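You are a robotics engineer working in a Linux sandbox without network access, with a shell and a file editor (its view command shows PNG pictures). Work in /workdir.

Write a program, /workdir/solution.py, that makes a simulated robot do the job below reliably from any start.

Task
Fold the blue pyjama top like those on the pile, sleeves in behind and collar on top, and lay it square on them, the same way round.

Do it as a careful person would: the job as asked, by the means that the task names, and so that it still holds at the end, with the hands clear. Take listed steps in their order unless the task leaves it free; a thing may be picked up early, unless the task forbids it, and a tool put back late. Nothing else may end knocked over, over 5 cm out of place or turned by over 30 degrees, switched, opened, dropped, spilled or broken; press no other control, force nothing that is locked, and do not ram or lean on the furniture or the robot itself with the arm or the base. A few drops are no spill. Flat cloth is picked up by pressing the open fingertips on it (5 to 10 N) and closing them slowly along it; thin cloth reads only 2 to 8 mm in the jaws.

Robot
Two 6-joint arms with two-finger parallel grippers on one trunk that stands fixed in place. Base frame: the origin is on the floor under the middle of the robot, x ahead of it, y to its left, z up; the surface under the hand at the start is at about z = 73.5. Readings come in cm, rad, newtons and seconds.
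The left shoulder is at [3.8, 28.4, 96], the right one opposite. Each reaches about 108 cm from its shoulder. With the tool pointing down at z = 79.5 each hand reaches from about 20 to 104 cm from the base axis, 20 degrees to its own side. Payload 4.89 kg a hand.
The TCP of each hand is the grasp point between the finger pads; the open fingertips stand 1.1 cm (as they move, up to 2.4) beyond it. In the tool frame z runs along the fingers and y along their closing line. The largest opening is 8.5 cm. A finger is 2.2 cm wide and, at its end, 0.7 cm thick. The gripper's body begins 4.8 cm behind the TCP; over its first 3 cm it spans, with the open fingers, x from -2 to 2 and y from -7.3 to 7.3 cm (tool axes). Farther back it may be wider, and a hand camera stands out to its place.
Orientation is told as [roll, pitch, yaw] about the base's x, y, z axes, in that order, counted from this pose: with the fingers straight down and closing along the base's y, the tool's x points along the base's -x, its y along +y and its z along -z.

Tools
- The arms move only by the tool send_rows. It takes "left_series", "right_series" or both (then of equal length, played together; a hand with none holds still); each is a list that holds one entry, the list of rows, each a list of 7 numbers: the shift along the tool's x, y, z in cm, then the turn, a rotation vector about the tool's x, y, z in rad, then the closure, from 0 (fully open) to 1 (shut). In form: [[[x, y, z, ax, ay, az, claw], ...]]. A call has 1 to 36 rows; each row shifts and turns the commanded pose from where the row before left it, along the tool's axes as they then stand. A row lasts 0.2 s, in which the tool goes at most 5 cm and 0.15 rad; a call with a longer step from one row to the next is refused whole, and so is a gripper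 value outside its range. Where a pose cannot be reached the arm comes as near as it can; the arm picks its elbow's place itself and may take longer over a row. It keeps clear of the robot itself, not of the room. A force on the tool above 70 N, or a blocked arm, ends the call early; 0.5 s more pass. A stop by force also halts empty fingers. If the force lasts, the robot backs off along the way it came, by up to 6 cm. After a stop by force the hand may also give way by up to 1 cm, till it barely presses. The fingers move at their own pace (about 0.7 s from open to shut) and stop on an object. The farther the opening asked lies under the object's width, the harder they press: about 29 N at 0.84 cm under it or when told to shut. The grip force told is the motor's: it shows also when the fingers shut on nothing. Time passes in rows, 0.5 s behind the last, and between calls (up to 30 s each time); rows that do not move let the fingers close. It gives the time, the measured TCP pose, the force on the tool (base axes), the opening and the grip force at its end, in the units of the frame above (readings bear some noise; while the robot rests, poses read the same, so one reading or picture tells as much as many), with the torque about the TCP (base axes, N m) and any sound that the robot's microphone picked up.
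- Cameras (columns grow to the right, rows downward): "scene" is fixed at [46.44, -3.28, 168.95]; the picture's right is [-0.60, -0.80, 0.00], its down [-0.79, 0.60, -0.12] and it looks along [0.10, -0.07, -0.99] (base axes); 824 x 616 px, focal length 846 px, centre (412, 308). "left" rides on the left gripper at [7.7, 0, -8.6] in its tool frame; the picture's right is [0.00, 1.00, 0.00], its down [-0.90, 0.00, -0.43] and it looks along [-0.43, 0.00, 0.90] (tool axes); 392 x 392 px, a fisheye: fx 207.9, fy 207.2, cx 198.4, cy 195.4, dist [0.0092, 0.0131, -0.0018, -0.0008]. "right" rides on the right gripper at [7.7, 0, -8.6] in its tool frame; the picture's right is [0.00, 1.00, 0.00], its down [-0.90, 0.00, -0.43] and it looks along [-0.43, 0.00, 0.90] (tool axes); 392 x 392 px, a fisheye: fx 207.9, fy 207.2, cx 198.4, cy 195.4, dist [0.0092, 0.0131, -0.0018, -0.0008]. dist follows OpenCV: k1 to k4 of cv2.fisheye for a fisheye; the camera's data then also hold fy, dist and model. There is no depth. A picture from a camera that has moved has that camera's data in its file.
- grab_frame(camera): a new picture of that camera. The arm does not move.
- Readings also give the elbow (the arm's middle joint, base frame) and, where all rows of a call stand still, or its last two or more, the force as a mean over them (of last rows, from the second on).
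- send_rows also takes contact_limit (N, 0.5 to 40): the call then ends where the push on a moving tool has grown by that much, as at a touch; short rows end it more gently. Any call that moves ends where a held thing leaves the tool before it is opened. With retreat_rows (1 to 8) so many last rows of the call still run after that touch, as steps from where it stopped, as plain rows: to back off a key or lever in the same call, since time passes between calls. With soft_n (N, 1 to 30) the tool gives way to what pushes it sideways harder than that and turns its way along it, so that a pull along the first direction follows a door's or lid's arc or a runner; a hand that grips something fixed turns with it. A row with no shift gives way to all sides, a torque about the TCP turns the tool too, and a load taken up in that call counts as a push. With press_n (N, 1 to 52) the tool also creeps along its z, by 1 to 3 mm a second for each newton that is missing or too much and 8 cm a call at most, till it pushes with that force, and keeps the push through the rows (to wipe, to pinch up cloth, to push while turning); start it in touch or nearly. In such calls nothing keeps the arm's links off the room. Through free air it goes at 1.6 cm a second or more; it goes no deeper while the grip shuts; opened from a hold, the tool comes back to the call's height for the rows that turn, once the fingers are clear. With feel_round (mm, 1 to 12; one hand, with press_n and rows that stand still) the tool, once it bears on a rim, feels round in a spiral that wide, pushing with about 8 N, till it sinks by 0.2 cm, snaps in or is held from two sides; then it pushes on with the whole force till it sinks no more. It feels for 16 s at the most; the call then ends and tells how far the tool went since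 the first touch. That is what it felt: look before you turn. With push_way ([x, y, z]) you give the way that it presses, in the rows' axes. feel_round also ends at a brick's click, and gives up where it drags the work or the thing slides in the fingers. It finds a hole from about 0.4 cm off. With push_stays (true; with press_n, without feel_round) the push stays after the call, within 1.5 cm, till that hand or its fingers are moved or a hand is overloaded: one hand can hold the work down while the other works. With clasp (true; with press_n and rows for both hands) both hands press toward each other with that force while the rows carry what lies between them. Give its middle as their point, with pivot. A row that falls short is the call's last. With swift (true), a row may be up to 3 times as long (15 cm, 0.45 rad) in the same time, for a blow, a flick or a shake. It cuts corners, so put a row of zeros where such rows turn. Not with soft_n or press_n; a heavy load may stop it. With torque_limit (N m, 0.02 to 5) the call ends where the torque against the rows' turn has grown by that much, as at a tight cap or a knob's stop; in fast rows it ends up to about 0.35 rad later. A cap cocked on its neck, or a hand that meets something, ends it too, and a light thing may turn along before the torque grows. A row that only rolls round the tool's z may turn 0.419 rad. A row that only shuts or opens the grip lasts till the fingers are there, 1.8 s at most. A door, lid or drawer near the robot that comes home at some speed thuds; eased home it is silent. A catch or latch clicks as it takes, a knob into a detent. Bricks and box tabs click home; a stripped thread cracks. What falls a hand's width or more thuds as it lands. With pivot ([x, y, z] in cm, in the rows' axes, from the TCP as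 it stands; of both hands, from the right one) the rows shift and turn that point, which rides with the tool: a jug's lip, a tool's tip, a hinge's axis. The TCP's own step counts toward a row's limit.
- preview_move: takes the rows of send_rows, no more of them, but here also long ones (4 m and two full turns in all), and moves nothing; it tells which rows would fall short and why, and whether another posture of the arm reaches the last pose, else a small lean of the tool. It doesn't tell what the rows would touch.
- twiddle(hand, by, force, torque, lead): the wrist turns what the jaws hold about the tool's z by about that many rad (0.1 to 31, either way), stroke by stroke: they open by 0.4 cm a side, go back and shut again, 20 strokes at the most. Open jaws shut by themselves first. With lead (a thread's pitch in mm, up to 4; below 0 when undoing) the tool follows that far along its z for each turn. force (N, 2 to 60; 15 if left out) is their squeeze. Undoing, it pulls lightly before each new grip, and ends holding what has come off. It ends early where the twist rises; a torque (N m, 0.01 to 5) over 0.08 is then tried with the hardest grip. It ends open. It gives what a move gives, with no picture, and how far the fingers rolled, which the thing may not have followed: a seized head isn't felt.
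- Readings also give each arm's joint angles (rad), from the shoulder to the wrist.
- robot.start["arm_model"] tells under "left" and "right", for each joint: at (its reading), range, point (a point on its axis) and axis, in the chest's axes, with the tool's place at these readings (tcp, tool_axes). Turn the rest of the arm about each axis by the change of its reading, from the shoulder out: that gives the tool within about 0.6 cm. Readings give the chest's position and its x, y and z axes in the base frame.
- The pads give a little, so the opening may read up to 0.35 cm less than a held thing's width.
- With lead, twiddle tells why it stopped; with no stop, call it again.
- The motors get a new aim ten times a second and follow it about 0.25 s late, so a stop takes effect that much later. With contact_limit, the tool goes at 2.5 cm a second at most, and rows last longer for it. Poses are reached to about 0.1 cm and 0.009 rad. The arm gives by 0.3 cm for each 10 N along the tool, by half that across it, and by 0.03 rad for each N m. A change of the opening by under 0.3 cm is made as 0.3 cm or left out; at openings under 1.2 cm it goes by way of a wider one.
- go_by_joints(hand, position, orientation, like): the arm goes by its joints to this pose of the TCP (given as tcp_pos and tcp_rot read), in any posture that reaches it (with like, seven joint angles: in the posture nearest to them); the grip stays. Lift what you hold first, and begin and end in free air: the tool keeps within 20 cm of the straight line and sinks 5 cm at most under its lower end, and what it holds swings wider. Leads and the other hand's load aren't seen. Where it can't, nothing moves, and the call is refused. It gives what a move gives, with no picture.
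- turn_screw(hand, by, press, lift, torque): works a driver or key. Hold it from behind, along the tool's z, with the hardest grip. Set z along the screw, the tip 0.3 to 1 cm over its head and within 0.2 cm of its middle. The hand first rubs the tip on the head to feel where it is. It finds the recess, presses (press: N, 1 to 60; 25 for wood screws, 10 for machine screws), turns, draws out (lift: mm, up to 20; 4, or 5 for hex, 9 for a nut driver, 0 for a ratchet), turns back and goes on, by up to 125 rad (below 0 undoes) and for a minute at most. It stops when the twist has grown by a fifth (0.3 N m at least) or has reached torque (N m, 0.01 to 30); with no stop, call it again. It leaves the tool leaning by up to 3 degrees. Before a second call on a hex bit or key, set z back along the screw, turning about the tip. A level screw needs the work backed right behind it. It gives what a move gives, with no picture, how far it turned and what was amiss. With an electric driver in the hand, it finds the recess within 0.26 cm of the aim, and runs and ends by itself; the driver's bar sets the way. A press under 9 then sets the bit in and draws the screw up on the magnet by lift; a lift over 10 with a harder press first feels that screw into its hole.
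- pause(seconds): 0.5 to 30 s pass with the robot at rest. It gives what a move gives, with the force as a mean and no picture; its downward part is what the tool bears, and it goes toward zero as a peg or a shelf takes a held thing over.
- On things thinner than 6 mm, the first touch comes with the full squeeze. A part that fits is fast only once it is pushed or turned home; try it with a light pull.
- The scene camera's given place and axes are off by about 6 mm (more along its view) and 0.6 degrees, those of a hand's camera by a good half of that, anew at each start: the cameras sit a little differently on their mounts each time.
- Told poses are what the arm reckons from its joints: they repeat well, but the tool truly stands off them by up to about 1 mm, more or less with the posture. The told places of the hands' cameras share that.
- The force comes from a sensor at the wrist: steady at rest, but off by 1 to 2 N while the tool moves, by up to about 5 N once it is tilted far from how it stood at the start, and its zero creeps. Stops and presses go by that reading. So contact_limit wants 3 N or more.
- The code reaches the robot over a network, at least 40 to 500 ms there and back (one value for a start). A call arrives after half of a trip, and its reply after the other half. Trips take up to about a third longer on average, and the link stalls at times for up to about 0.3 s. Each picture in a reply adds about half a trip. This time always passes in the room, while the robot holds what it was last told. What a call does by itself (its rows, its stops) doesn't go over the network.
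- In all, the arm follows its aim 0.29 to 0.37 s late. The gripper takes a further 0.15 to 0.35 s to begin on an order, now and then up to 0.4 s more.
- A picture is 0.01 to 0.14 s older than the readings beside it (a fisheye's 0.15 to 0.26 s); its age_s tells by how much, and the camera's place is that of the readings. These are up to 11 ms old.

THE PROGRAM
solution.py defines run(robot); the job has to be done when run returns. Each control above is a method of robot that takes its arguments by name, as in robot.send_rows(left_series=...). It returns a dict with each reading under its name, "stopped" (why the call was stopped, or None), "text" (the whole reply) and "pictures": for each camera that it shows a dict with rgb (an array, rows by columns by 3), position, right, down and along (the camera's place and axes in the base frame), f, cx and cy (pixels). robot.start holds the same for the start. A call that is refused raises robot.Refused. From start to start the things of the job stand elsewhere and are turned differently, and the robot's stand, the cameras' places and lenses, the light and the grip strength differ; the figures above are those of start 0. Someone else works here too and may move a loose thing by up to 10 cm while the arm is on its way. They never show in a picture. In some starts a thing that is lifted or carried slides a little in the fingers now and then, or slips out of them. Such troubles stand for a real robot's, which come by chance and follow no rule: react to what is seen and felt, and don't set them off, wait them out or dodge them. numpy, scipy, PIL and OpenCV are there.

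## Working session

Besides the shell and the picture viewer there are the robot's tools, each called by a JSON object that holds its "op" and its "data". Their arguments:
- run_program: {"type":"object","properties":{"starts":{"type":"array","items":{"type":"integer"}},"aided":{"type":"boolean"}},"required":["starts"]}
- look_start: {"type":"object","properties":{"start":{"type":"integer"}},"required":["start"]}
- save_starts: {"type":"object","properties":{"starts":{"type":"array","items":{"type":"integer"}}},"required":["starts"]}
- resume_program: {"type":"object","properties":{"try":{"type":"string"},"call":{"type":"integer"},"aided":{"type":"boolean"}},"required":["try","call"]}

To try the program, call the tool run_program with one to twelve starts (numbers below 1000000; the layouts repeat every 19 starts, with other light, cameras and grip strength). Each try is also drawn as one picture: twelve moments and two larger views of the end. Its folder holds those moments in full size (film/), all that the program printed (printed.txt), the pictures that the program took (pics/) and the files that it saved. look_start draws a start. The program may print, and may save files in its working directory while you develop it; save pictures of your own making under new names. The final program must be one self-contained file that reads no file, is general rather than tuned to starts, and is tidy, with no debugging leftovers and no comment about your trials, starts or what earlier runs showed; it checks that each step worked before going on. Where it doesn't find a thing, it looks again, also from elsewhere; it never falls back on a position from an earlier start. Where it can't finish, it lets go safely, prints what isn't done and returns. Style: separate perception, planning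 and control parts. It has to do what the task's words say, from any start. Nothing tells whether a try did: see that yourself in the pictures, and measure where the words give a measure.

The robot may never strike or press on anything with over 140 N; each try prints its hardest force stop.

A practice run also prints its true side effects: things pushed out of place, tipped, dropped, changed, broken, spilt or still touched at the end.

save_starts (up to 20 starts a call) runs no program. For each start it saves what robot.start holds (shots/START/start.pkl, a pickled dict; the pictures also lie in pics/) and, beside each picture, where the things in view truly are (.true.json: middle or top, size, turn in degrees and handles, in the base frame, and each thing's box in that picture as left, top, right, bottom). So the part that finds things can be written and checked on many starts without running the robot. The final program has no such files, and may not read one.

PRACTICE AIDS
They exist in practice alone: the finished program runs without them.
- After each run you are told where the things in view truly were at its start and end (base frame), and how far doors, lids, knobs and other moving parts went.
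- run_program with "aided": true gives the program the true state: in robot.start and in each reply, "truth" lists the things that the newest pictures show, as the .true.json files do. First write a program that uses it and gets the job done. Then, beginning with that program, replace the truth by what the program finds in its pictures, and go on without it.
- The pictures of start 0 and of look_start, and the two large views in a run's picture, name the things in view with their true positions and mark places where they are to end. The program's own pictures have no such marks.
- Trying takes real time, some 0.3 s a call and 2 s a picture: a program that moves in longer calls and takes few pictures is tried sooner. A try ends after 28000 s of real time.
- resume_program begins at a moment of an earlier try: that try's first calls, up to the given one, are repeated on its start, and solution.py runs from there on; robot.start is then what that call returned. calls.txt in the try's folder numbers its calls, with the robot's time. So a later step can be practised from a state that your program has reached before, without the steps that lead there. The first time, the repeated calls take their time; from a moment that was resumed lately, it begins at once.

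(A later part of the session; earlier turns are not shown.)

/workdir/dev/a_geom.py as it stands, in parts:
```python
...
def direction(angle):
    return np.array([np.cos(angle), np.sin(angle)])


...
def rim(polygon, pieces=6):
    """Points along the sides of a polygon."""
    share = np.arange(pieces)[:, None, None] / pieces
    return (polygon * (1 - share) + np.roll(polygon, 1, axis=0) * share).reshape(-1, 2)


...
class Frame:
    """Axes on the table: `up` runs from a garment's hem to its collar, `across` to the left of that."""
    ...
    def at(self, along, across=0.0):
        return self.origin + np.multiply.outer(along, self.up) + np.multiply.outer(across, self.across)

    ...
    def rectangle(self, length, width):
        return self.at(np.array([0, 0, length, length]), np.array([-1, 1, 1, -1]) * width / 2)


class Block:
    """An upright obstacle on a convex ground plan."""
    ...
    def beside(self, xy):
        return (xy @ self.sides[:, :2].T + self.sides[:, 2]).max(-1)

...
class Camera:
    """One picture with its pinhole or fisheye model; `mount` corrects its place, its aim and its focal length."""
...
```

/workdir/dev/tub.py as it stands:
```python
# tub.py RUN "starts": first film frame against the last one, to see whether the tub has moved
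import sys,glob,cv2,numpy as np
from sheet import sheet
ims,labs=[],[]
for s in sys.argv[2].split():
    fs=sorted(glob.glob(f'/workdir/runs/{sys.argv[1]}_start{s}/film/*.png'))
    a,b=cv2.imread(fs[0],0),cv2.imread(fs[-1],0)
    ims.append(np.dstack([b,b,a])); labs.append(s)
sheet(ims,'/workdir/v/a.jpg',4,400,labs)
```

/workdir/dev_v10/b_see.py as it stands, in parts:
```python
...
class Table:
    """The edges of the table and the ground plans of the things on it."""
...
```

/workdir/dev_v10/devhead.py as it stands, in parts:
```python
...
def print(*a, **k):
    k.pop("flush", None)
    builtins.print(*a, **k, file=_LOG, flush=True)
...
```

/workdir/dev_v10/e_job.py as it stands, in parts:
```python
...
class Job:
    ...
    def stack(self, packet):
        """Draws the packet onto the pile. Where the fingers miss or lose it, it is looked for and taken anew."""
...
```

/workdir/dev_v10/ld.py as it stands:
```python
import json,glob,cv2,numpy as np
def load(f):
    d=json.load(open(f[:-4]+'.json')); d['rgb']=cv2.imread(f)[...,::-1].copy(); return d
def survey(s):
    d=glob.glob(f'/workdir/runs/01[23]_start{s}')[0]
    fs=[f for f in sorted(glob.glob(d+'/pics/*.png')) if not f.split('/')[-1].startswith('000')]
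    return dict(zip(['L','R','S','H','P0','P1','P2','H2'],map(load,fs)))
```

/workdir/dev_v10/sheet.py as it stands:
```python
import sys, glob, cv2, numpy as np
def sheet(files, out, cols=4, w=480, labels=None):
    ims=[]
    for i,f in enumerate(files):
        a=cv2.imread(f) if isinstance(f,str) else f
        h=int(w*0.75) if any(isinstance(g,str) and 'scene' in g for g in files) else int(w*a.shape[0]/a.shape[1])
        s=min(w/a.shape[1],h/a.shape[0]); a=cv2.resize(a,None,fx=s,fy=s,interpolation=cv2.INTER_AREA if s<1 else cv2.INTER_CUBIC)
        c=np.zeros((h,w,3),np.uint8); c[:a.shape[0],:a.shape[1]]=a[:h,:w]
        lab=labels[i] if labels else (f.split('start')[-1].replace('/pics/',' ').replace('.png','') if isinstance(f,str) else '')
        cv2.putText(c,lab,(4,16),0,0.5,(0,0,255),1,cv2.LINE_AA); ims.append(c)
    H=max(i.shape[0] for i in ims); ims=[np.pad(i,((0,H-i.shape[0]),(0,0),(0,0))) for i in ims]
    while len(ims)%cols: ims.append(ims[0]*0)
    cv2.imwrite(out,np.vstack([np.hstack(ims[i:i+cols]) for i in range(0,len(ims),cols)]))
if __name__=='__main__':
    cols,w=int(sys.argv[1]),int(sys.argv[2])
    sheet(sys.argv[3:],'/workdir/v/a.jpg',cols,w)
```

View /workdir/v/b.jpg

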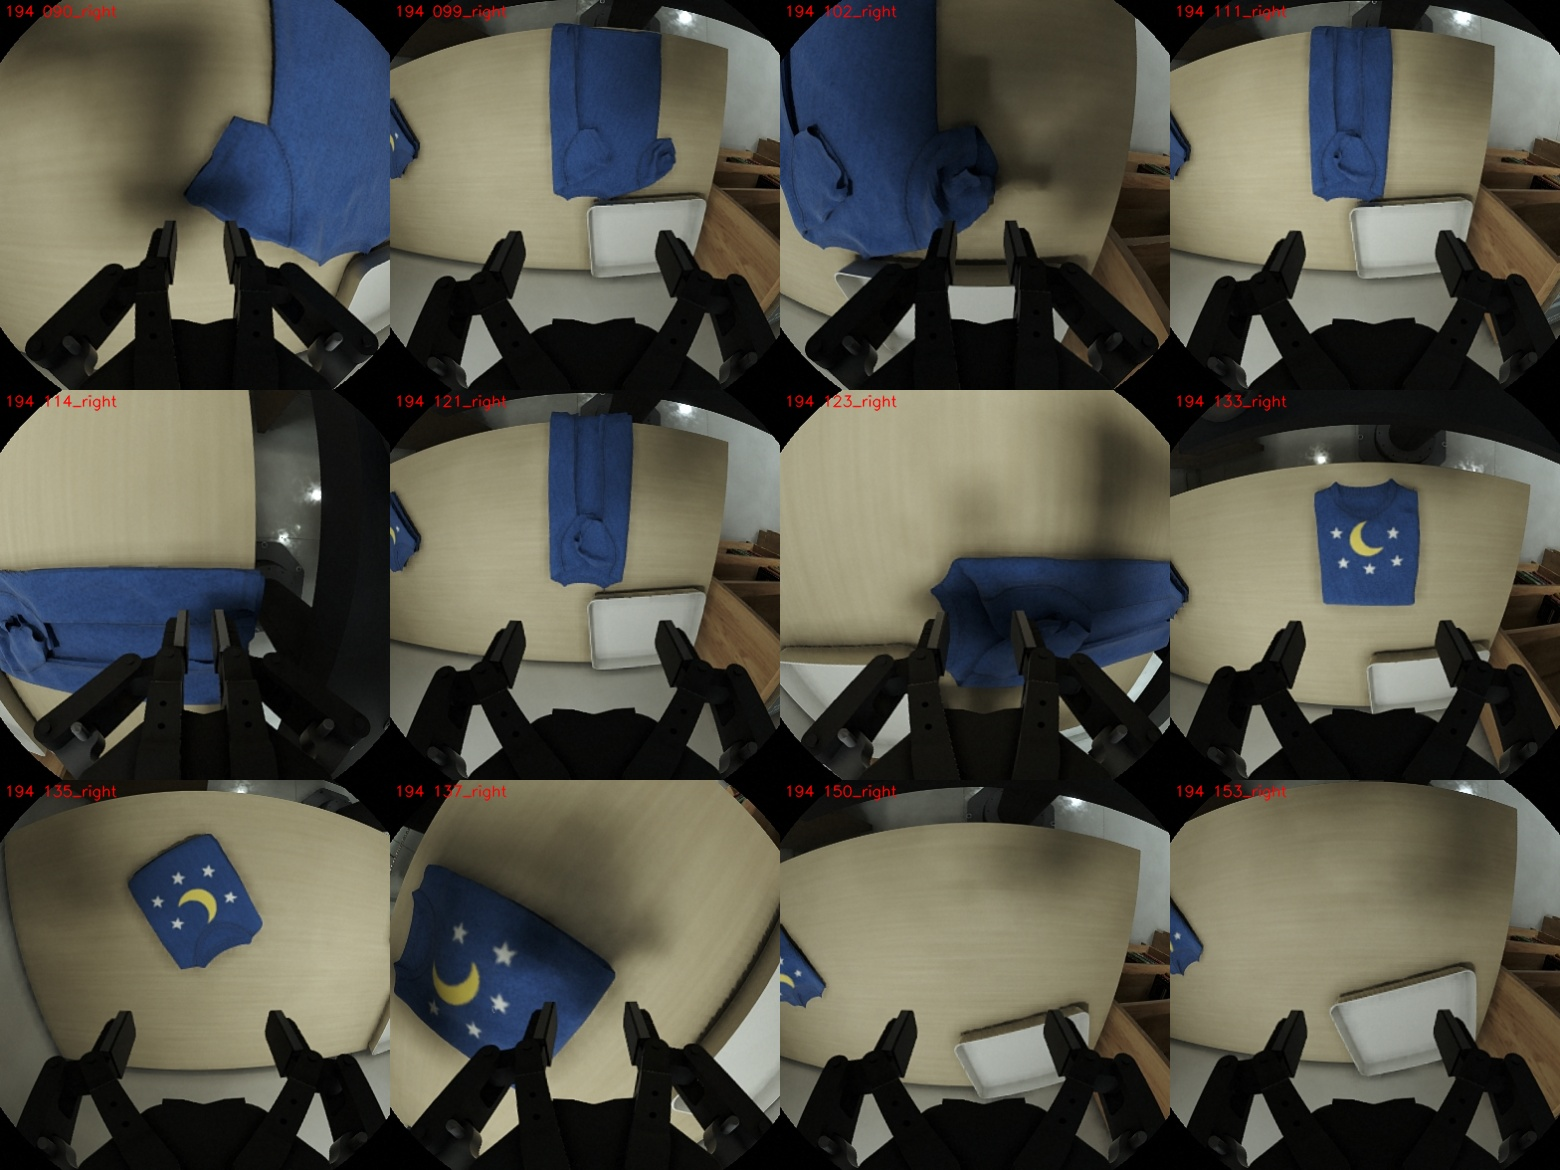

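View /workdir/v/a.jpg

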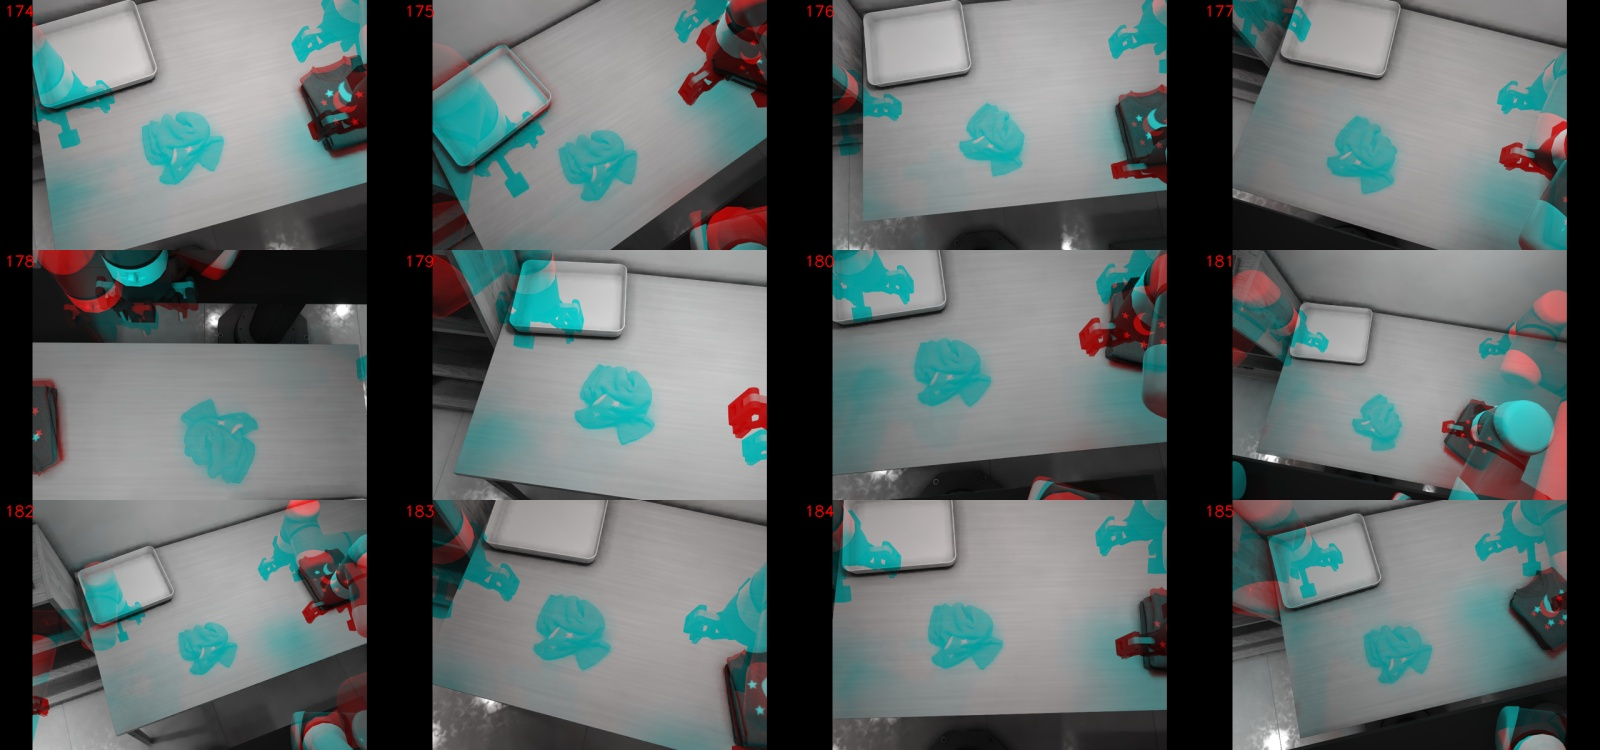

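```bash
cd /workdir/dev; cat t5.py; cat fake.py; grep -h "^TOW\|^SITE\|^PACKET" ../runs/02[4-8]_start*/log.txt | head -0; for d in ../runs/02[3-8]_start*; do s=${d##*start}; echo "$(basename $d) L$((s%19)) $(grep -m1 '^TOW' $d/log.txt | cut -c1-22) $(grep -m1 '^PACKET' $d/log.txt | cut -c1-45) $(grep -m1 '^SITE' $d/log.txt | sed 's/.*table//')"; done | sort -k2,2V | cut -c1-190
```

```text
HEM_HIGH=50; exec(open('a_geom.py').read()); exec(open('b_see.py').read()); exec(open('c_plan.py').read().replace('print(','LASTP('))
from ld import *
import pickle,time,sys,types
from multiprocessing import Pool
np.set_printoptions(precision=1,suppress=True,linewidth=200)
last=[None,None]
def LASTP(x,*a):
    if x.startswith('PLAN'): last[0]=('T' if x.split()[2]=='5' else '')+x.split()[-1]
    if x.startswith('INSET'): last[1]=a[0]
class V: z=74; seen=np.ones(GRID_SHAPE,bool); blue=seen; light=np.ones(GRID_SHAPE)
def mk(poly): return Shape(filled(poly),V)
def setup(s):
    st=pickle.load(open(f'/workdir/shots/{s}/start.pkl','rb')); room=Room(st); sv=survey(s)
    room.furnish(Table([Camera(sv[k]) for k in 'LR']))
    th=sv_truth(s)
    c,a=th
    F=Frame(c,direction(a)); pl=types.SimpleNamespace(top=77.7,centre=np.array(c),frame=F,length=22.7,width=18.7,plan=Frame(F.at(-11.35),F.up).rectangle(22.7,18.7)); pl.block=Block(pl.plan,76.2); room.pile=pl
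    return room
P={0:(72,-54,10),1:(46,-69,-9),2:(49,-60,23),3:(51,-61,2),4:(47,-80,30),5:(53,-62,3),6:(40,-67,2),7:(54,-79,6),8:(58,-72,-30),9:(56,-63,-18),10:(41,-54,-27),11:(63,-69,1),12:(57,-54,16),13:(50,-65,-4),14:(42,-55,21),15:(65,-72,-15),16:(53,-64,-14),17:(55,-51,-2),18:(70,-94,8)}
def sv_truth(s): return P[s][:2],np.radians(P[s][2])
def go(s):
    room=setup(s); t0=time.time(); site=choose_site(room); T=room.table
    out=f'{s:2d} n{T.near:.0f} l{T.left:.0f} site back {site.origin[0]-T.near:.0f} y {site.origin[1]:.0f} a {heading(site.up):.1f} {time.time()-t0:.1f}s'
    def tr(name,strokes):
        p=room.assign(strokes); return f' {name}:{last[0]}'
    t=json.load(open(f'/workdir/shots/{s}/pics/000_scene.true.json'))['things']; t=[x for x in t if x['name']=='blue pyjama top']
    if t:
        t=t[0]; cl, cr = np.array(t["own_corners"][2][:2]), np.array(t["own_corners"][3][:2]); G = Frame(cl, direction(heading(cl - cr) - 0.64))
        sh=types.SimpleNamespace(centre=np.array(t['centre'][:2]))
        pair=[(0,G.at(-1.3,1.1),direction(heading(G.up)-0.26),0),(0,G.at(-12.4,-13.3),direction(heading(G.up)-0.85),0)]
        out+=tr('cuff',heap_stretch(sh,pair,landings(room,site)[0],0))
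    L=landings(room,site)[0]; hem=(L,L.at(40,15.3),L.at(40,-15.3)); hem=(Frame(L.at(10),L.up),L.at(10,15.3),L.at(10,-15.3))
    for LL in landings(room,site):
        o=tr('hem',hem_lift(hem,False,LL)); out+=o
        if 'inf' not in o: break
    flat=mk(site.at(*PATTERN.T))
    out+=tr('dl',side_draw(Garment(mk(L.at(*PATTERN.T)),L.up,22),1,(3,32.5),site))+tr('dr',side_draw(Garment(flat,L.up,22),-1,(3,32.5),L))
    GL=Garment(mk(L.at(*np.clip(PATTERN,(-99,-19.5),(99,99)).T)),L.up,22)
    for v in range(4): out+=tr('p%d'%v,[sleeve_lift(GL,-1,v)])
    for sd in(-1,1): out+=tr('side',side_fold(flat,site,sd,18.7,(3,32.5)))
    strip=Garment(mk(site.at(*np.clip(PATTERN,(-99,-9.2),(99,9.2)).T)),site.up,34)
    nearest=max(T.near+7.5,33)
    out+=' cr%.1f'%cramp(room,strip)+tr('slide',slide_back(room,strip))
    out+=tr('collar',collar_fold(room,strip,22.6))+' in%.1f'%last[1]
    pk=Packet(mk(Frame(site.at(19.5+max(1.2,nearest-site.origin[0])),-site.up).rectangle(23.2,18.7)),-site.up)
    tow=Tow(room,pk,Frame(room.pile.frame.at(-11.6),room.pile.frame.up)); t0=time.time()
    stroke=next(tow.climbs()); out+=tr('tow',stroke)+f' {time.time()-t0:.1f}s'
    pl,_,w,hd=tow.dev; sk=np.abs(wrap(w-hd)); out+=f' c{tow._cost(*tow.dev):.1f} skew {sk.max():.2f} {np.degrees(wrap(hd[::-1][0:56:7]-tow.last)).round()}'
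    im=np.full((500,700,3),255,np.uint8); px=lambda q:np.round(np.stack([(45-np.atleast_2d(q)[:,1])*4.4,(120-np.atleast_2d(q)[:,0])*4.4],1)).astype(np.int32)
    for poly,c in [(np.array([(T.near,T.left),(T.far,T.left),(T.far,-120),(T.near,-120)]),(0,0,0))]+[(b,(0,0,255)) for b in T.things]+[(room.pile.plan,(0,0,255)),(site.at(*PATTERN.T),(255,100,0)),(L.at(*PATTERN.T),(255,220,150))]:
        cv2.polylines(im,[px(poly)],True,c,2)
    cv2.polylines(im,[px(pl)],False,(0,150,0),2)
    for i in list(range(0,len(pl),12))+[-1]:
        up=direction(hd[i]-tow.lever); F=Frame(pl[i],up); F=Frame(F.at(*-tow.corner),up); cv2.polylines(im,[px(F.rectangle(22.3,18.4))],True,(200,0,200),1)
    return out,im
if __name__=='__main__':
    from sheet import sheet
    r=Pool(8).map(go,range(19))
    for o,_ in r: print(o)
    sheet([i for _,i in r],'/workdir/v/a.jpg',4,450,[str(i) for i in range(19)])
"""Kinematic stand-in for the robot: checks rows and replays a drawn top view."""
import pickle, numpy as np
from scipy.spatial.transform import Rotation
class Fake:
    class Refused(Exception): pass
    def __init__(s, start):
        s.start=pickle.load(open(f'/workdir/shots/{start}/start.pkl','rb')); s.r=dict(s.start); s.t=0
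        s.P={h:np.array(s.r[h+'_tcp_pos']) for h in('left','right')}
        s.R={h:Rotation.from_euler('xyz',s.r[h+'_tcp_rot']).as_matrix()@np.diag([-1.,1,-1]) for h in s.P}
    def send_rows(s, **k):
        for h in s.P:
            for row in k.get(h+'_series',[[]])[0]:
                assert np.linalg.norm(row[:3])<=5 and np.linalg.norm(row[3:6])<=0.15 and 0<=row[6]<=1,row
                s.P[h]=s.P[h]+s.R[h]@row[:3]; s.R[h]=s.R[h]@Rotation.from_rotvec(row[3:6]).as_matrix(); s.r[h+'_finger_gap']=round(max(0.4,8.5*(1-row[6])),2)
            s.r[h+'_tcp_pos']=list(s.P[h]); s.r[h+'_tcp_rot']=list(Rotation.from_matrix(s.R[h]@np.diag([-1.,1,-1])).as_euler('xyz'))
        n=max(len(k.get(h+'_series',[[]])[0]) for h in s.P); assert 0<n<=36
        s.t+=0.2*n+0.7; s.r['time']=s.t
        return dict(s.r)
    def grab_frame(s, camera): return dict(s.r)
023_start114 L0 TOW cost 6.80 n 90 [   PACKET [62.59 -9.19] 3.13 L 24.4 w 19.0 marks  [ 38.2 108.4  32.2] [(array([79.34, -3.82]), array([108.88,  32.22]))]
025_start152 L0 TOW cost 7.76 n 88 [   PACKET [64.14 -8.45] -3.12 L 23.4 w 18.2 mark  [ 38.4 108.4  33.2] [(array([79.8 , -3.46]), array([108.57,  32.82]))]
026_start171 L0 TOW cost 7.11 n 87 [ - PACKET [ 64.85 -10.3 ] 3.11 L 23.8 w 19.2 mar  [ 39.  109.2  33. ] [(array([79.75, -3.5 ]), array([109.23,  32.61]))]
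028_start190 L0 TOW cost 7.71 n 88 [ - PACKET [63.85 -9.12] 2.97 L 18.9 w 18.5 marks  [ 38.6 108.4  32.4] [(array([79.88, -3.37]), array([108.56,  32.11]))]
023_start115 L1 TOW cost 5.50 n 104 [  PACKET [ 52.82 -26.54] 3.05 L 23.0 w 18.1 mar  [29.  98.8 22.8] [(array([ 69.56, -13.65]), array([98.6 , 22.09]))]
025_start153 L1 TOW cost 5.25 n 104 [  PACKET [ 54.01 -24.4 ] -3.09 L 23.8 w 19.2 ma  [28.6 98.2 22.6] [(array([ 69.53, -13.71]), array([97.77, 21.67]))]
026_start172 L1 TOW cost 5.41 n 99 [-0 PACKET [ 55.09 -26.2 ] 3.12 L 23.4 w 18.6 mar  [29.  97.6 22.8] [(array([ 69.53, -13.65]), array([97.21, 21.86]))]
028_start191 L1 TOW cost 6.41 n 92 [-0 PACKET [ 55.13 -31.03] 2.77 L 22.1 w 20.1 mar  [28.4 97.8 22.8] [(array([ 69.32, -13.81]), array([97.31, 21.81]))]
025_start154 L2 TOW cost 8.37 n 74 [   PACKET [ 53.99 -19.34] -3.03 L 23.2 w 18.8 ma  [28.8 99.  32.8] [(array([70., -4.]), array([97.77, 31.41]))]
026_start173 L2 TOW cost 7.08 n 73 [   PACKET [ 53.53 -20.91] -3.09 L 23.7 w 18.4 ma  [28.6 98.8 32.2] [(array([70.68, -4.06]), array([97.83, 30.98]))]
028_start192 L2 TOW cost 7.92 n 74 [ - PACKET [ 53.36 -19.65] -3.05 L 23.2 w 18.5 ma  [29.  98.2 32.2] [(array([70.52, -3.9 ]), array([97.13, 30.91]))]
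025_start155 L3 TOW cost 7.13 n 91 [   PACKET [ 53.01 -14.11] -3.09 L 23.0 w 18.7 ma  [28.2 98.4 23. ] [(array([ 69.37, -13.92]), array([98.21, 22.32]))]
027_start174 L3 TOW cost 6.93 n 90 [ - PACKET [ 53.92 -16.88] -3.10 L 23.5 w 17.8 ma  [28.4 97.8 22.6] [(array([ 69.46, -13.89]), array([97.54, 21.75]))]
028_start193 L3 TOW cost 5.94 n 87 [ - PACKET [ 55.21 -17.88] 3.02 L 23.9 w 19.0 mar  [29.  98.6 23.4] [(array([ 69.89, -13.75]), array([98.36, 22.59]))]
023_start118 L4    [24.4 93.2 17.6] [(array([ 64.72, -18.9 ]), array([92.84, 16.51]))]
024_start118 L4 TOW cost 4.77 n 94 [-0 PACKET [ 50.58 -18.07] 3.13 L 23.3 w 18.6 mar  [24.4 93.2 17.6] [(array([ 64.75, -18.93]), array([92.89, 16.51]))]
025_start156 L4 TOW cost 5.79 n 95 [ 0 PACKET [ 50.3  -17.17] 3.11 L 22.7 w 19.6 mar  [24.  93.6 17.2] [(array([ 64.75, -18.88]), array([93.29, 15.99]))]
027_start175 L4 TOW cost 4.49 n 93 [ 0 PACKET [ 50.42 -18.1 ] 3.07 L 23.6 w 18.7 mar  [23.8 93.2 18. ] [(array([ 64.36, -18.98]), array([93.23, 16.85]))]
028_start194 L4 TOW cost 5.28 n 94 [ 0 PACKET [ 51.79 -17.81] 3.14 L 24.6 w 18.6 mar  [24.2 93.6 17.6] [(array([ 64.53, -18.95]), array([93.23, 16.46]))]
023_start100 L5 TOW cost 5.84 n 94 [ 0 PACKET [ 58.9  -20.92] 3.12 L 22.8 w 17.9 mar  [ 34.2 103.4  27.8] [(array([74.21, -8.83]), array([103.54,  27.47]))]
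025_start157 L5 TOW cost 5.35 n 94 [ 0 PACKET [ 58.43 -19.68] -3.10 L 23.7 w 18.8 ma  [ 33.  104.2  28. ] [(array([74.38, -8.95]), array([104.48,  27.8 ]))]
027_start176 L5 TOW cost 5.95 n 87 [ - PACKET [ 59.13 -23.06] 3.03 L 23.2 w 18.7 mar  [ 33.6 103.6  27.6] [(array([74.51, -8.8 ]), array([103.79,  27.3 ]))]
028_start195 L5 TOW cost 6.33 n 89 [ - PACKET [ 59.96 -21.83] 3.13 L 24.2 w 17.8 mar  [ 34.  103.4  27.6] [(array([74.23, -8.93]), array([103.48,  27.23]))]
023_start101 L6 TOW cost 4.44 n 96 [-0 PACKET [ 49.29 -21.22] 3.05 L 24.1 w 18.5 mar  [19.2 88.4 32.8] [(array([59.2 , -4.12]), array([88.28, 32.17]))]
024_start120 L6 TOW cost 4.80 n 101 [  PACKET [ 49.88 -18.38] 3.07 L 23.5 w 19.1 mar  [19.4 88.2 33. ] [(array([59.41, -3.99]), array([87.95, 32.29]))]
025_start158 L6  PACKET [ 50.41 -19.33] -3.05 L 22.5 w 19.4 ma  [19.2 88.  33.2] [(array([59.49, -3.75]), array([87.82, 32.34]))]
027_start177 L6 TOW cost 5.04 n 93 [ 0 PACKET [ 51.62 -19.37] 3.07 L 23.5 w 18.7 mar  [19.2 88.6 33.6] [(array([59.2, -4.1]), array([88.32, 32.92]))]
028_start196 L6 TOW cost 5.63 n 86 [-0 PACKET [ 52.77 -22.64] 3.06 L 24.2 w 18.5 mar  [19.8 88.4 33. ] [(array([59.57, -3.96]), array([87.78, 32.11]))]
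023_start102 L7 TOW cost 4.50 n 97 [-0 PACKET [ 53.09 -24.6 ] 3.09 L 20.8 w 18.5 mar  [29. 99. 13.] [(array([ 69.76, -23.5 ]), array([98.96, 12.19]))]
024_start121 L7 TOW cost 10.16 n 101 [ PACKET [ 53.83 -17.67] 3.11 L 24.1 w 19.0 mar  [28.4  97.52 12.8 ] [(array([ 69.48, -23.69]), array([97.46, 11.85]))]
024_start140 L7 TOW cost 5.61 n 97 [-0 PACKET [ 53.4  -25.71] 3.13 L 22.9 w 18.8 mar  [28.8 98.8 13. ] [(array([ 69.74, -23.59]), array([98.84, 12.26]))]
025_start159 L7 TOW cost 9.76 n 99 [ 0 PACKET [ 53.34 -18.71] 3.07 L 22.3 w 19.1 mar  [28.4 97.2 12.8] [(array([ 69.32, -23.93]), array([97.58, 12.09]))]
027_start178 L7 TOW cost 5.25 n 94 [ 0 PACKET [ 55.55 -27.09] 3.13 L 23.8 w 18.6 mar  [28.8 98.4 13. ] [(array([ 69.7 , -23.43]), array([98.1 , 11.97]))]
028_start197 L7 TOW cost 5.09 n 93 [-0 PACKET [ 54.76 -28.92] 2.96 L 23.6 w 18.5 mar  [29.  99.8 12.6] [(array([ 69.71, -23.69]), array([99.44, 11.8 ]))]
023_start103 L8 TOW cost 11.29 n 117 [ PACKET [ 58.21 -20.38] -3.11 L 18.6 w 18.3 ma  [ 33.8 102.6  17.4] [(array([ 74.35, -19.11]), array([102.9 ,  17.16]))]
024_start122 L8 TOW cost 9.76 n 116 [  PACKET [ 59.81 -17.45] -3.09 L 23.1 w 19.0 ma  [ 34.  104.6  17.8] [(array([ 74.76, -18.78]), array([104.42,  17.25]))]
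024_start141 L8 TOW cost 7.19 n 114 [  PACKET [ 59.33 -22.53] 3.08 L 23.2 w 19.1 mar  [ 34.  103.8  17.6] [(array([ 74.43, -18.88]), array([104.1 ,  17.41]))]
025_start160 L8 TOW cost 6.30 n 113 [  PACKET [ 59.45 -24.58] 3.02 L 24.2 w 18.9 mar  [ 34.2 103.2  17.6] [(array([ 74.29, -19.18]), array([103.42,  17.31]))]
027_start179 L8 TOW cost 6.79 n 113 [  PACKET [ 59.67 -24.1 ] 3.05 L 23.7 w 18.9 mar  [ 33.8 103.   17.8] [(array([ 74.33, -19.12]), array([103.3 ,  17.53]))]
025_start161 L9 TOW cost 13.15 n 98 [  PACKET [ 49.   -25.98] 3.07 L 23.2 w 19.2 mar  [23.8 93.4 27.8] [(array([64.48, -9.08]), array([92.97, 26.84]))]
027_start180 L9 TOW cost 14.52 n 86 [  PACKET [ 54.68 -25.17] -3.10 L 24.3 w 18.9 ma  [24.  93.  27.4] [(array([64.43, -9.1 ]), array([92.69, 26.72]))]
023_start105 L10 TOW cost 8.66 n 101 [  PACKET [ 50.21 -18.37] 3.10 L 24.2 w 18.8 mar  [19.4 88.6 33. ] [(array([59.47, -3.76]), array([88.31, 32.28]))]
024_start124 L10 TOW cost 8.50 n 103 [  PACKET [ 50.25 -18.3 ] 3.11 L 23.2 w 18.2 mar  [19.8 88.4 32.4] [(array([59.59, -3.74]), array([88.01, 31.63]))]
026_start162 L10 TOW cost 8.89 n 102 [  PACKET [ 51.51 -18.84] 3.08 L 23.6 w 18.4 mar  [19.6 88.2 32.6] [(array([59.91, -3.58]), array([87.17, 31.33]))]
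027_start181 L10 TOW cost 10.12 n 100 [ PACKET [ 51.41 -18.31] 3.11 L 24.4 w 17.8 mar  [19.6 88.2 33.2] [(array([59.7 , -3.58]), array([87.47, 32.13]))]
024_start125 L11 TOW cost 5.20 n 98 [-0 PACKET [ 59.69 -23.47] 3.09 L 23.6 w 19.3 mar  [ 34.2 103.4  27.6] [(array([74.18, -8.86]), array([103.69,  27.45]))]
026_start163 L11 TOW cost 5.49 n 99 [ 0 PACKET [ 60.21 -23.01] 3.08 L 23.7 w 18.9 mar  [ 34.4 103.4  27.8] [(array([74.4 , -8.73]), array([103.54,  27.5 ]))]
027_start182 L11 TOW cost 5.60 n 98 [-0 PACKET [ 60.06 -22.72] 3.00 L 22.9 w 18.9 mar  [ 34.  103.   26.8] [(array([74.3 , -8.86]), array([103.22,  26.62]))]
023_start107 L12 TOW cost 4.40 n 86 [-0 PACKET [64.54 -7.04] 3.13 L 24.4 w 18.6 marks  [ 39.4 109.6  33. ] [(array([80.54, -4.08]), array([109.83,  32.69]))]
024_start126 L12 TOW cost 5.46 n 84 [ 0 PACKET [64.6  -8.75] -3.13 L 24.6 w 19.8 mark  [ 39.  109.6  32.6] [(array([80.03, -4.43]), array([110.12,  32.55]))]
026_start164 L12 TOW cost 5.43 n 82 [-0 PACKET [ 64.6  -10.67] 3.12 L 24.3 w 18.7 mar  [ 38.8 108.4  32.8] [(array([79.29, -4.46]), array([108.72,  32.56]))]
027_start183 L12 TOW cost 6.34 n 77 [   PACKET [ 64.59 -12.89] 3.08 L 23.9 w 18.6 mar  [ 39.  108.2  32.6] [(array([79.64, -4.06]), array([108.58,  32.38]))]
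026_start165 L13 TOW cost 5.20 n 106 [  PACKET [ 53.65 -20.26] -3.09 L 23.2 w 18.8 ma  [28.8 98.6 32.8] [(array([69.21, -4.05]), array([98.69, 32.45]))]
027_start184 L13 TOW cost 18.80 n 81 [  PACKET [ 53.93 -20.41] -3.06 L 23.4 w 17.5 ma  [29.  98.4 32.2] [(array([69.13, -4.05]), array([98.54, 31.96])), (array([ 79.11, -38.84]), array([ 96.
023_start109 L14 TOW cost 8.11 n 70 [   PACKET [ 49.32 -18.99] 3.12 L 23.2 w 18.8 mar  [19.  88.6 32.8] [(array([60.38, -3.19]), array([88.35, 31.77]))]
026_start166 L14 TOW cost 11.77 n 72 [  PACKET [ 52.01 -18.05] -3.10 L 23.7 w 19.0 ma  [19.  88.6 32.8] [(array([59.75, -3.63]), array([87.95, 31.73]))]
027_start185 L14 TOW cost 12.96 n 73 [  PACKET [ 51.45 -16.75] -3.03 L 23.9 w 18.9 ma  [19.4 88.2 32.4] [(array([59.42, -4.02]), array([87.55, 31.59]))]
023_start110 L15 TOW cost 21.39 n 101 [ PACKET [ 63.75 -15.32] 3.10 L 20.9 w 18.6 mar  [ 38.8 108.4  12.8] [(array([ 79.5 , -23.94]), array([108.66,  12.5 ]))]
024_start129 L15 TOW cost 23.07 n 101 [ PACKET [ 65.39 -16.31] 3.11 L 23.5 w 20.0 mar  [ 39.2 108.6  13. ] [(array([ 79.61, -23.93]), array([108.81,  12.56]))]
026_start167 L15 TOW cost 23.17 n 102 [ PACKET [ 64.35 -15.01] 3.11 L 23.7 w 18.8 mar  [ 38.6 108.   13. ] [(array([ 79.46, -24.17]), array([108.27,  12.57]))]
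028_start186 L15 TOW cost 19.56 n 101 [ PACKET [ 64.45 -16.12] 3.11 L 23.4 w 18.2 mar  [ 39.  108.4  13.4] [(array([ 79.47, -23.98]), array([108.71,  12.7 ]))]
024_start130 L16 TOW cost 7.04 n 99 [ - PACKET [ 54.01 -24.5 ] -3.06 L 23.6 w 19.0 ma  [28.8 97.8 23.4] [(array([ 69.53, -14.1 ]), array([97.4, 22.5]))]
026_start168 L16 TOW cost 7.67 n 102 [  PACKET [ 54.   -16.05] 3.12 L 23.2 w 17.9 mar  [28.4 98.2 22.8] [(array([ 69.65, -13.77]), array([97.79, 21.87]))]
028_start187 L16 TOW cost 6.75 n 98 [ - PACKET [ 53.86 -24.87] 3.11 L 24.0 w 19.4 mar  [28.8 98.  22. ] [(array([ 69.28, -14.11]), array([97.99, 21.59]))]
025_start150 L17 TOW cost 6.00 n 91 [-0 PACKET [63.73 -7.52] 3.12 L 22.8 w 19.8 marks  [ 38.6 109.2  32.6] [(array([79.77, -3.46]), array([109.24,  32.25]))]
026_start169 L17 TOW cost 5.92 n 94 [-0 PACKET [ 64.46 -10.38] -3.11 L 23.7 w 18.4 ma  [ 39.  108.   32.8] [(array([79.29, -3.74]), array([108.36,  32.62]))]
028_start188 L17 TOW cost 6.31 n 87 [   PACKET [ 64.23 -12.62] 2.97 L 22.1 w 19.5 mar  [ 38.6 108.   32.8] [(array([79.42, -3.61]), array([108.24,  32.52]))]
023_start113 L18 TOW cost 16.03 n 102 [ PACKET [ 62.78 -22.1 ] 3.13 L 19.9 w 19.4 mar  [ 39.  108.6   2.8] [(array([ 79.2 , -33.67]), array([108.88,   2.1 ]))]
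024_start132 L18 TOW cost 16.52 n 103 [ PACKET [ 62.6  -23.29] 3.14 L 23.8 w 20.1 mar  [ 37.8 108.2   3. ] [(array([ 79.05, -33.59]), array([108.67,   2.58]))]
025_start151 L18 TOW cost 20.43 n 105 [ PACKET [ 63.82 -20.82] -3.06 L 23.4 w 20.2 ma  [ 38.6 108.4   3. ] [(array([ 79.63, -33.55]), array([108.48,   2.53]))]
026_start170 L18 TOW cost 16.49 n 104 [ PACKET [ 63.2  -23.14] -3.13 L 23.2 w 19.1 ma  [ 38.4 108.    2.8] [(array([ 79.5 , -33.44]), array([108.06,   2.12]))]
028_start189 L18 TOW cost 18.71 n 100 [ PACKET [ 81.05 -22.92] 2.84 L 35.9 w 17.6 mar  [ 39.  108.6   2.8] [(array([ 79.45, -33.53]), array([108.9 ,   2.31]))]
```

```bash
cd /workdir/dev; python3 tub.py 025 "151 156 159 160"; cp ../v/a.jpg ../v/t1.jpg; python3 tub.py 024 "118 121 122 129 132 140 141 130"; cp ../v/a.jpg ../v/t2.jpg; python3 tub.py 026 "167 170 168 166"; cp ../v/a.jpg ../v/t3.jpg;  python3 tub.py 028 "186 189 197 194"; cp ../v/a.jpg ../v/t4.jpg
python3 - <<'E'
import cv2,numpy as np
cv2.imwrite('/workdir/v/a.jpg',np.vstack([cv2.imread(f'/workdir/v/t{i}.jpg') for i in (1,2,3,4)]))
E
cat > tw.py <<'E'
# tw.py RUN_start ... : planned tow against the tub's outline
import sys,pickle,glob,re
exec(open('a_geom.py').read()); exec(open('b_see.py').read())
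from ld import load
from sheet import sheet
ims=[]
for n in sys.argv[1:]:
    d='/workdir/runs/'+n
    fs=[f for f in sorted(glob.glob(d+'/pics/*.png')) if not f.split('/')[-1].startswith('000')]
    T=Table([Camera(load(f)) for f in fs[:2]+[fs[9]]])
    (pl,hs,w,hd),first,last,lever,plan=pickle.load(open(d+'/tow.pkl','rb'))
    im=np.full((500,700,3),255,np.uint8); px=lambda q:np.round(np.stack([(25-np.atleast_2d(q)[:,1])*5.4,(110-np.atleast_2d(q)[:,0])*5.4],1)).astype(np.int32)
    for poly,c in [(b,(0,0,255)) for b in T.things]+[(plan,(0,0,255))]: cv2.polylines(im,[px(poly)],True,c,2)
    cv2.polylines(im,[px(pl)],False,(0,150,0),2)
    B=Block(T.things[0],0); m=99
    for i in range(len(pl)):
        up=direction(hd[i]-lever); F=Frame(pl[i],up); F=Frame(F.at(-1.6,7.3),up); r=F.rectangle(23.5,18.6); m=min(m,B.beside(rim(r,12)).min())
        if i%6==0: cv2.polylines(im,[px(r)],True,(200,0,200),1)
    print(n,'cloth gap %.1f hand gap %.1f'%(m,B.beside(pl).min())); ims.append(im)
sheet(ims,'/workdir/v/b.jpg',3,520,sys.argv[1:])
E
python3 tw.py 027_start175 025_start156 024_start118 024_start121 024_start122 024_start129 026_start170 026_start167 027_start179
```

```text
027_start175 cloth gap 1.5 hand gap 4.6
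025_start156 cloth gap 0.7 hand gap 3.7
024_start118 cloth gap 1.8 hand gap 4.9
024_start121 cloth gap -0.4 hand gap 5.2
024_start122 cloth gap 0.8 hand gap 6.2
024_start129 cloth gap -1.4 hand gap 4.8
026_start170 cloth gap 6.2 hand gap 9.2
026_start167 cloth gap -1.4 hand gap 4.7
027_start179 cloth gap 1.4 hand gap 6.9
```

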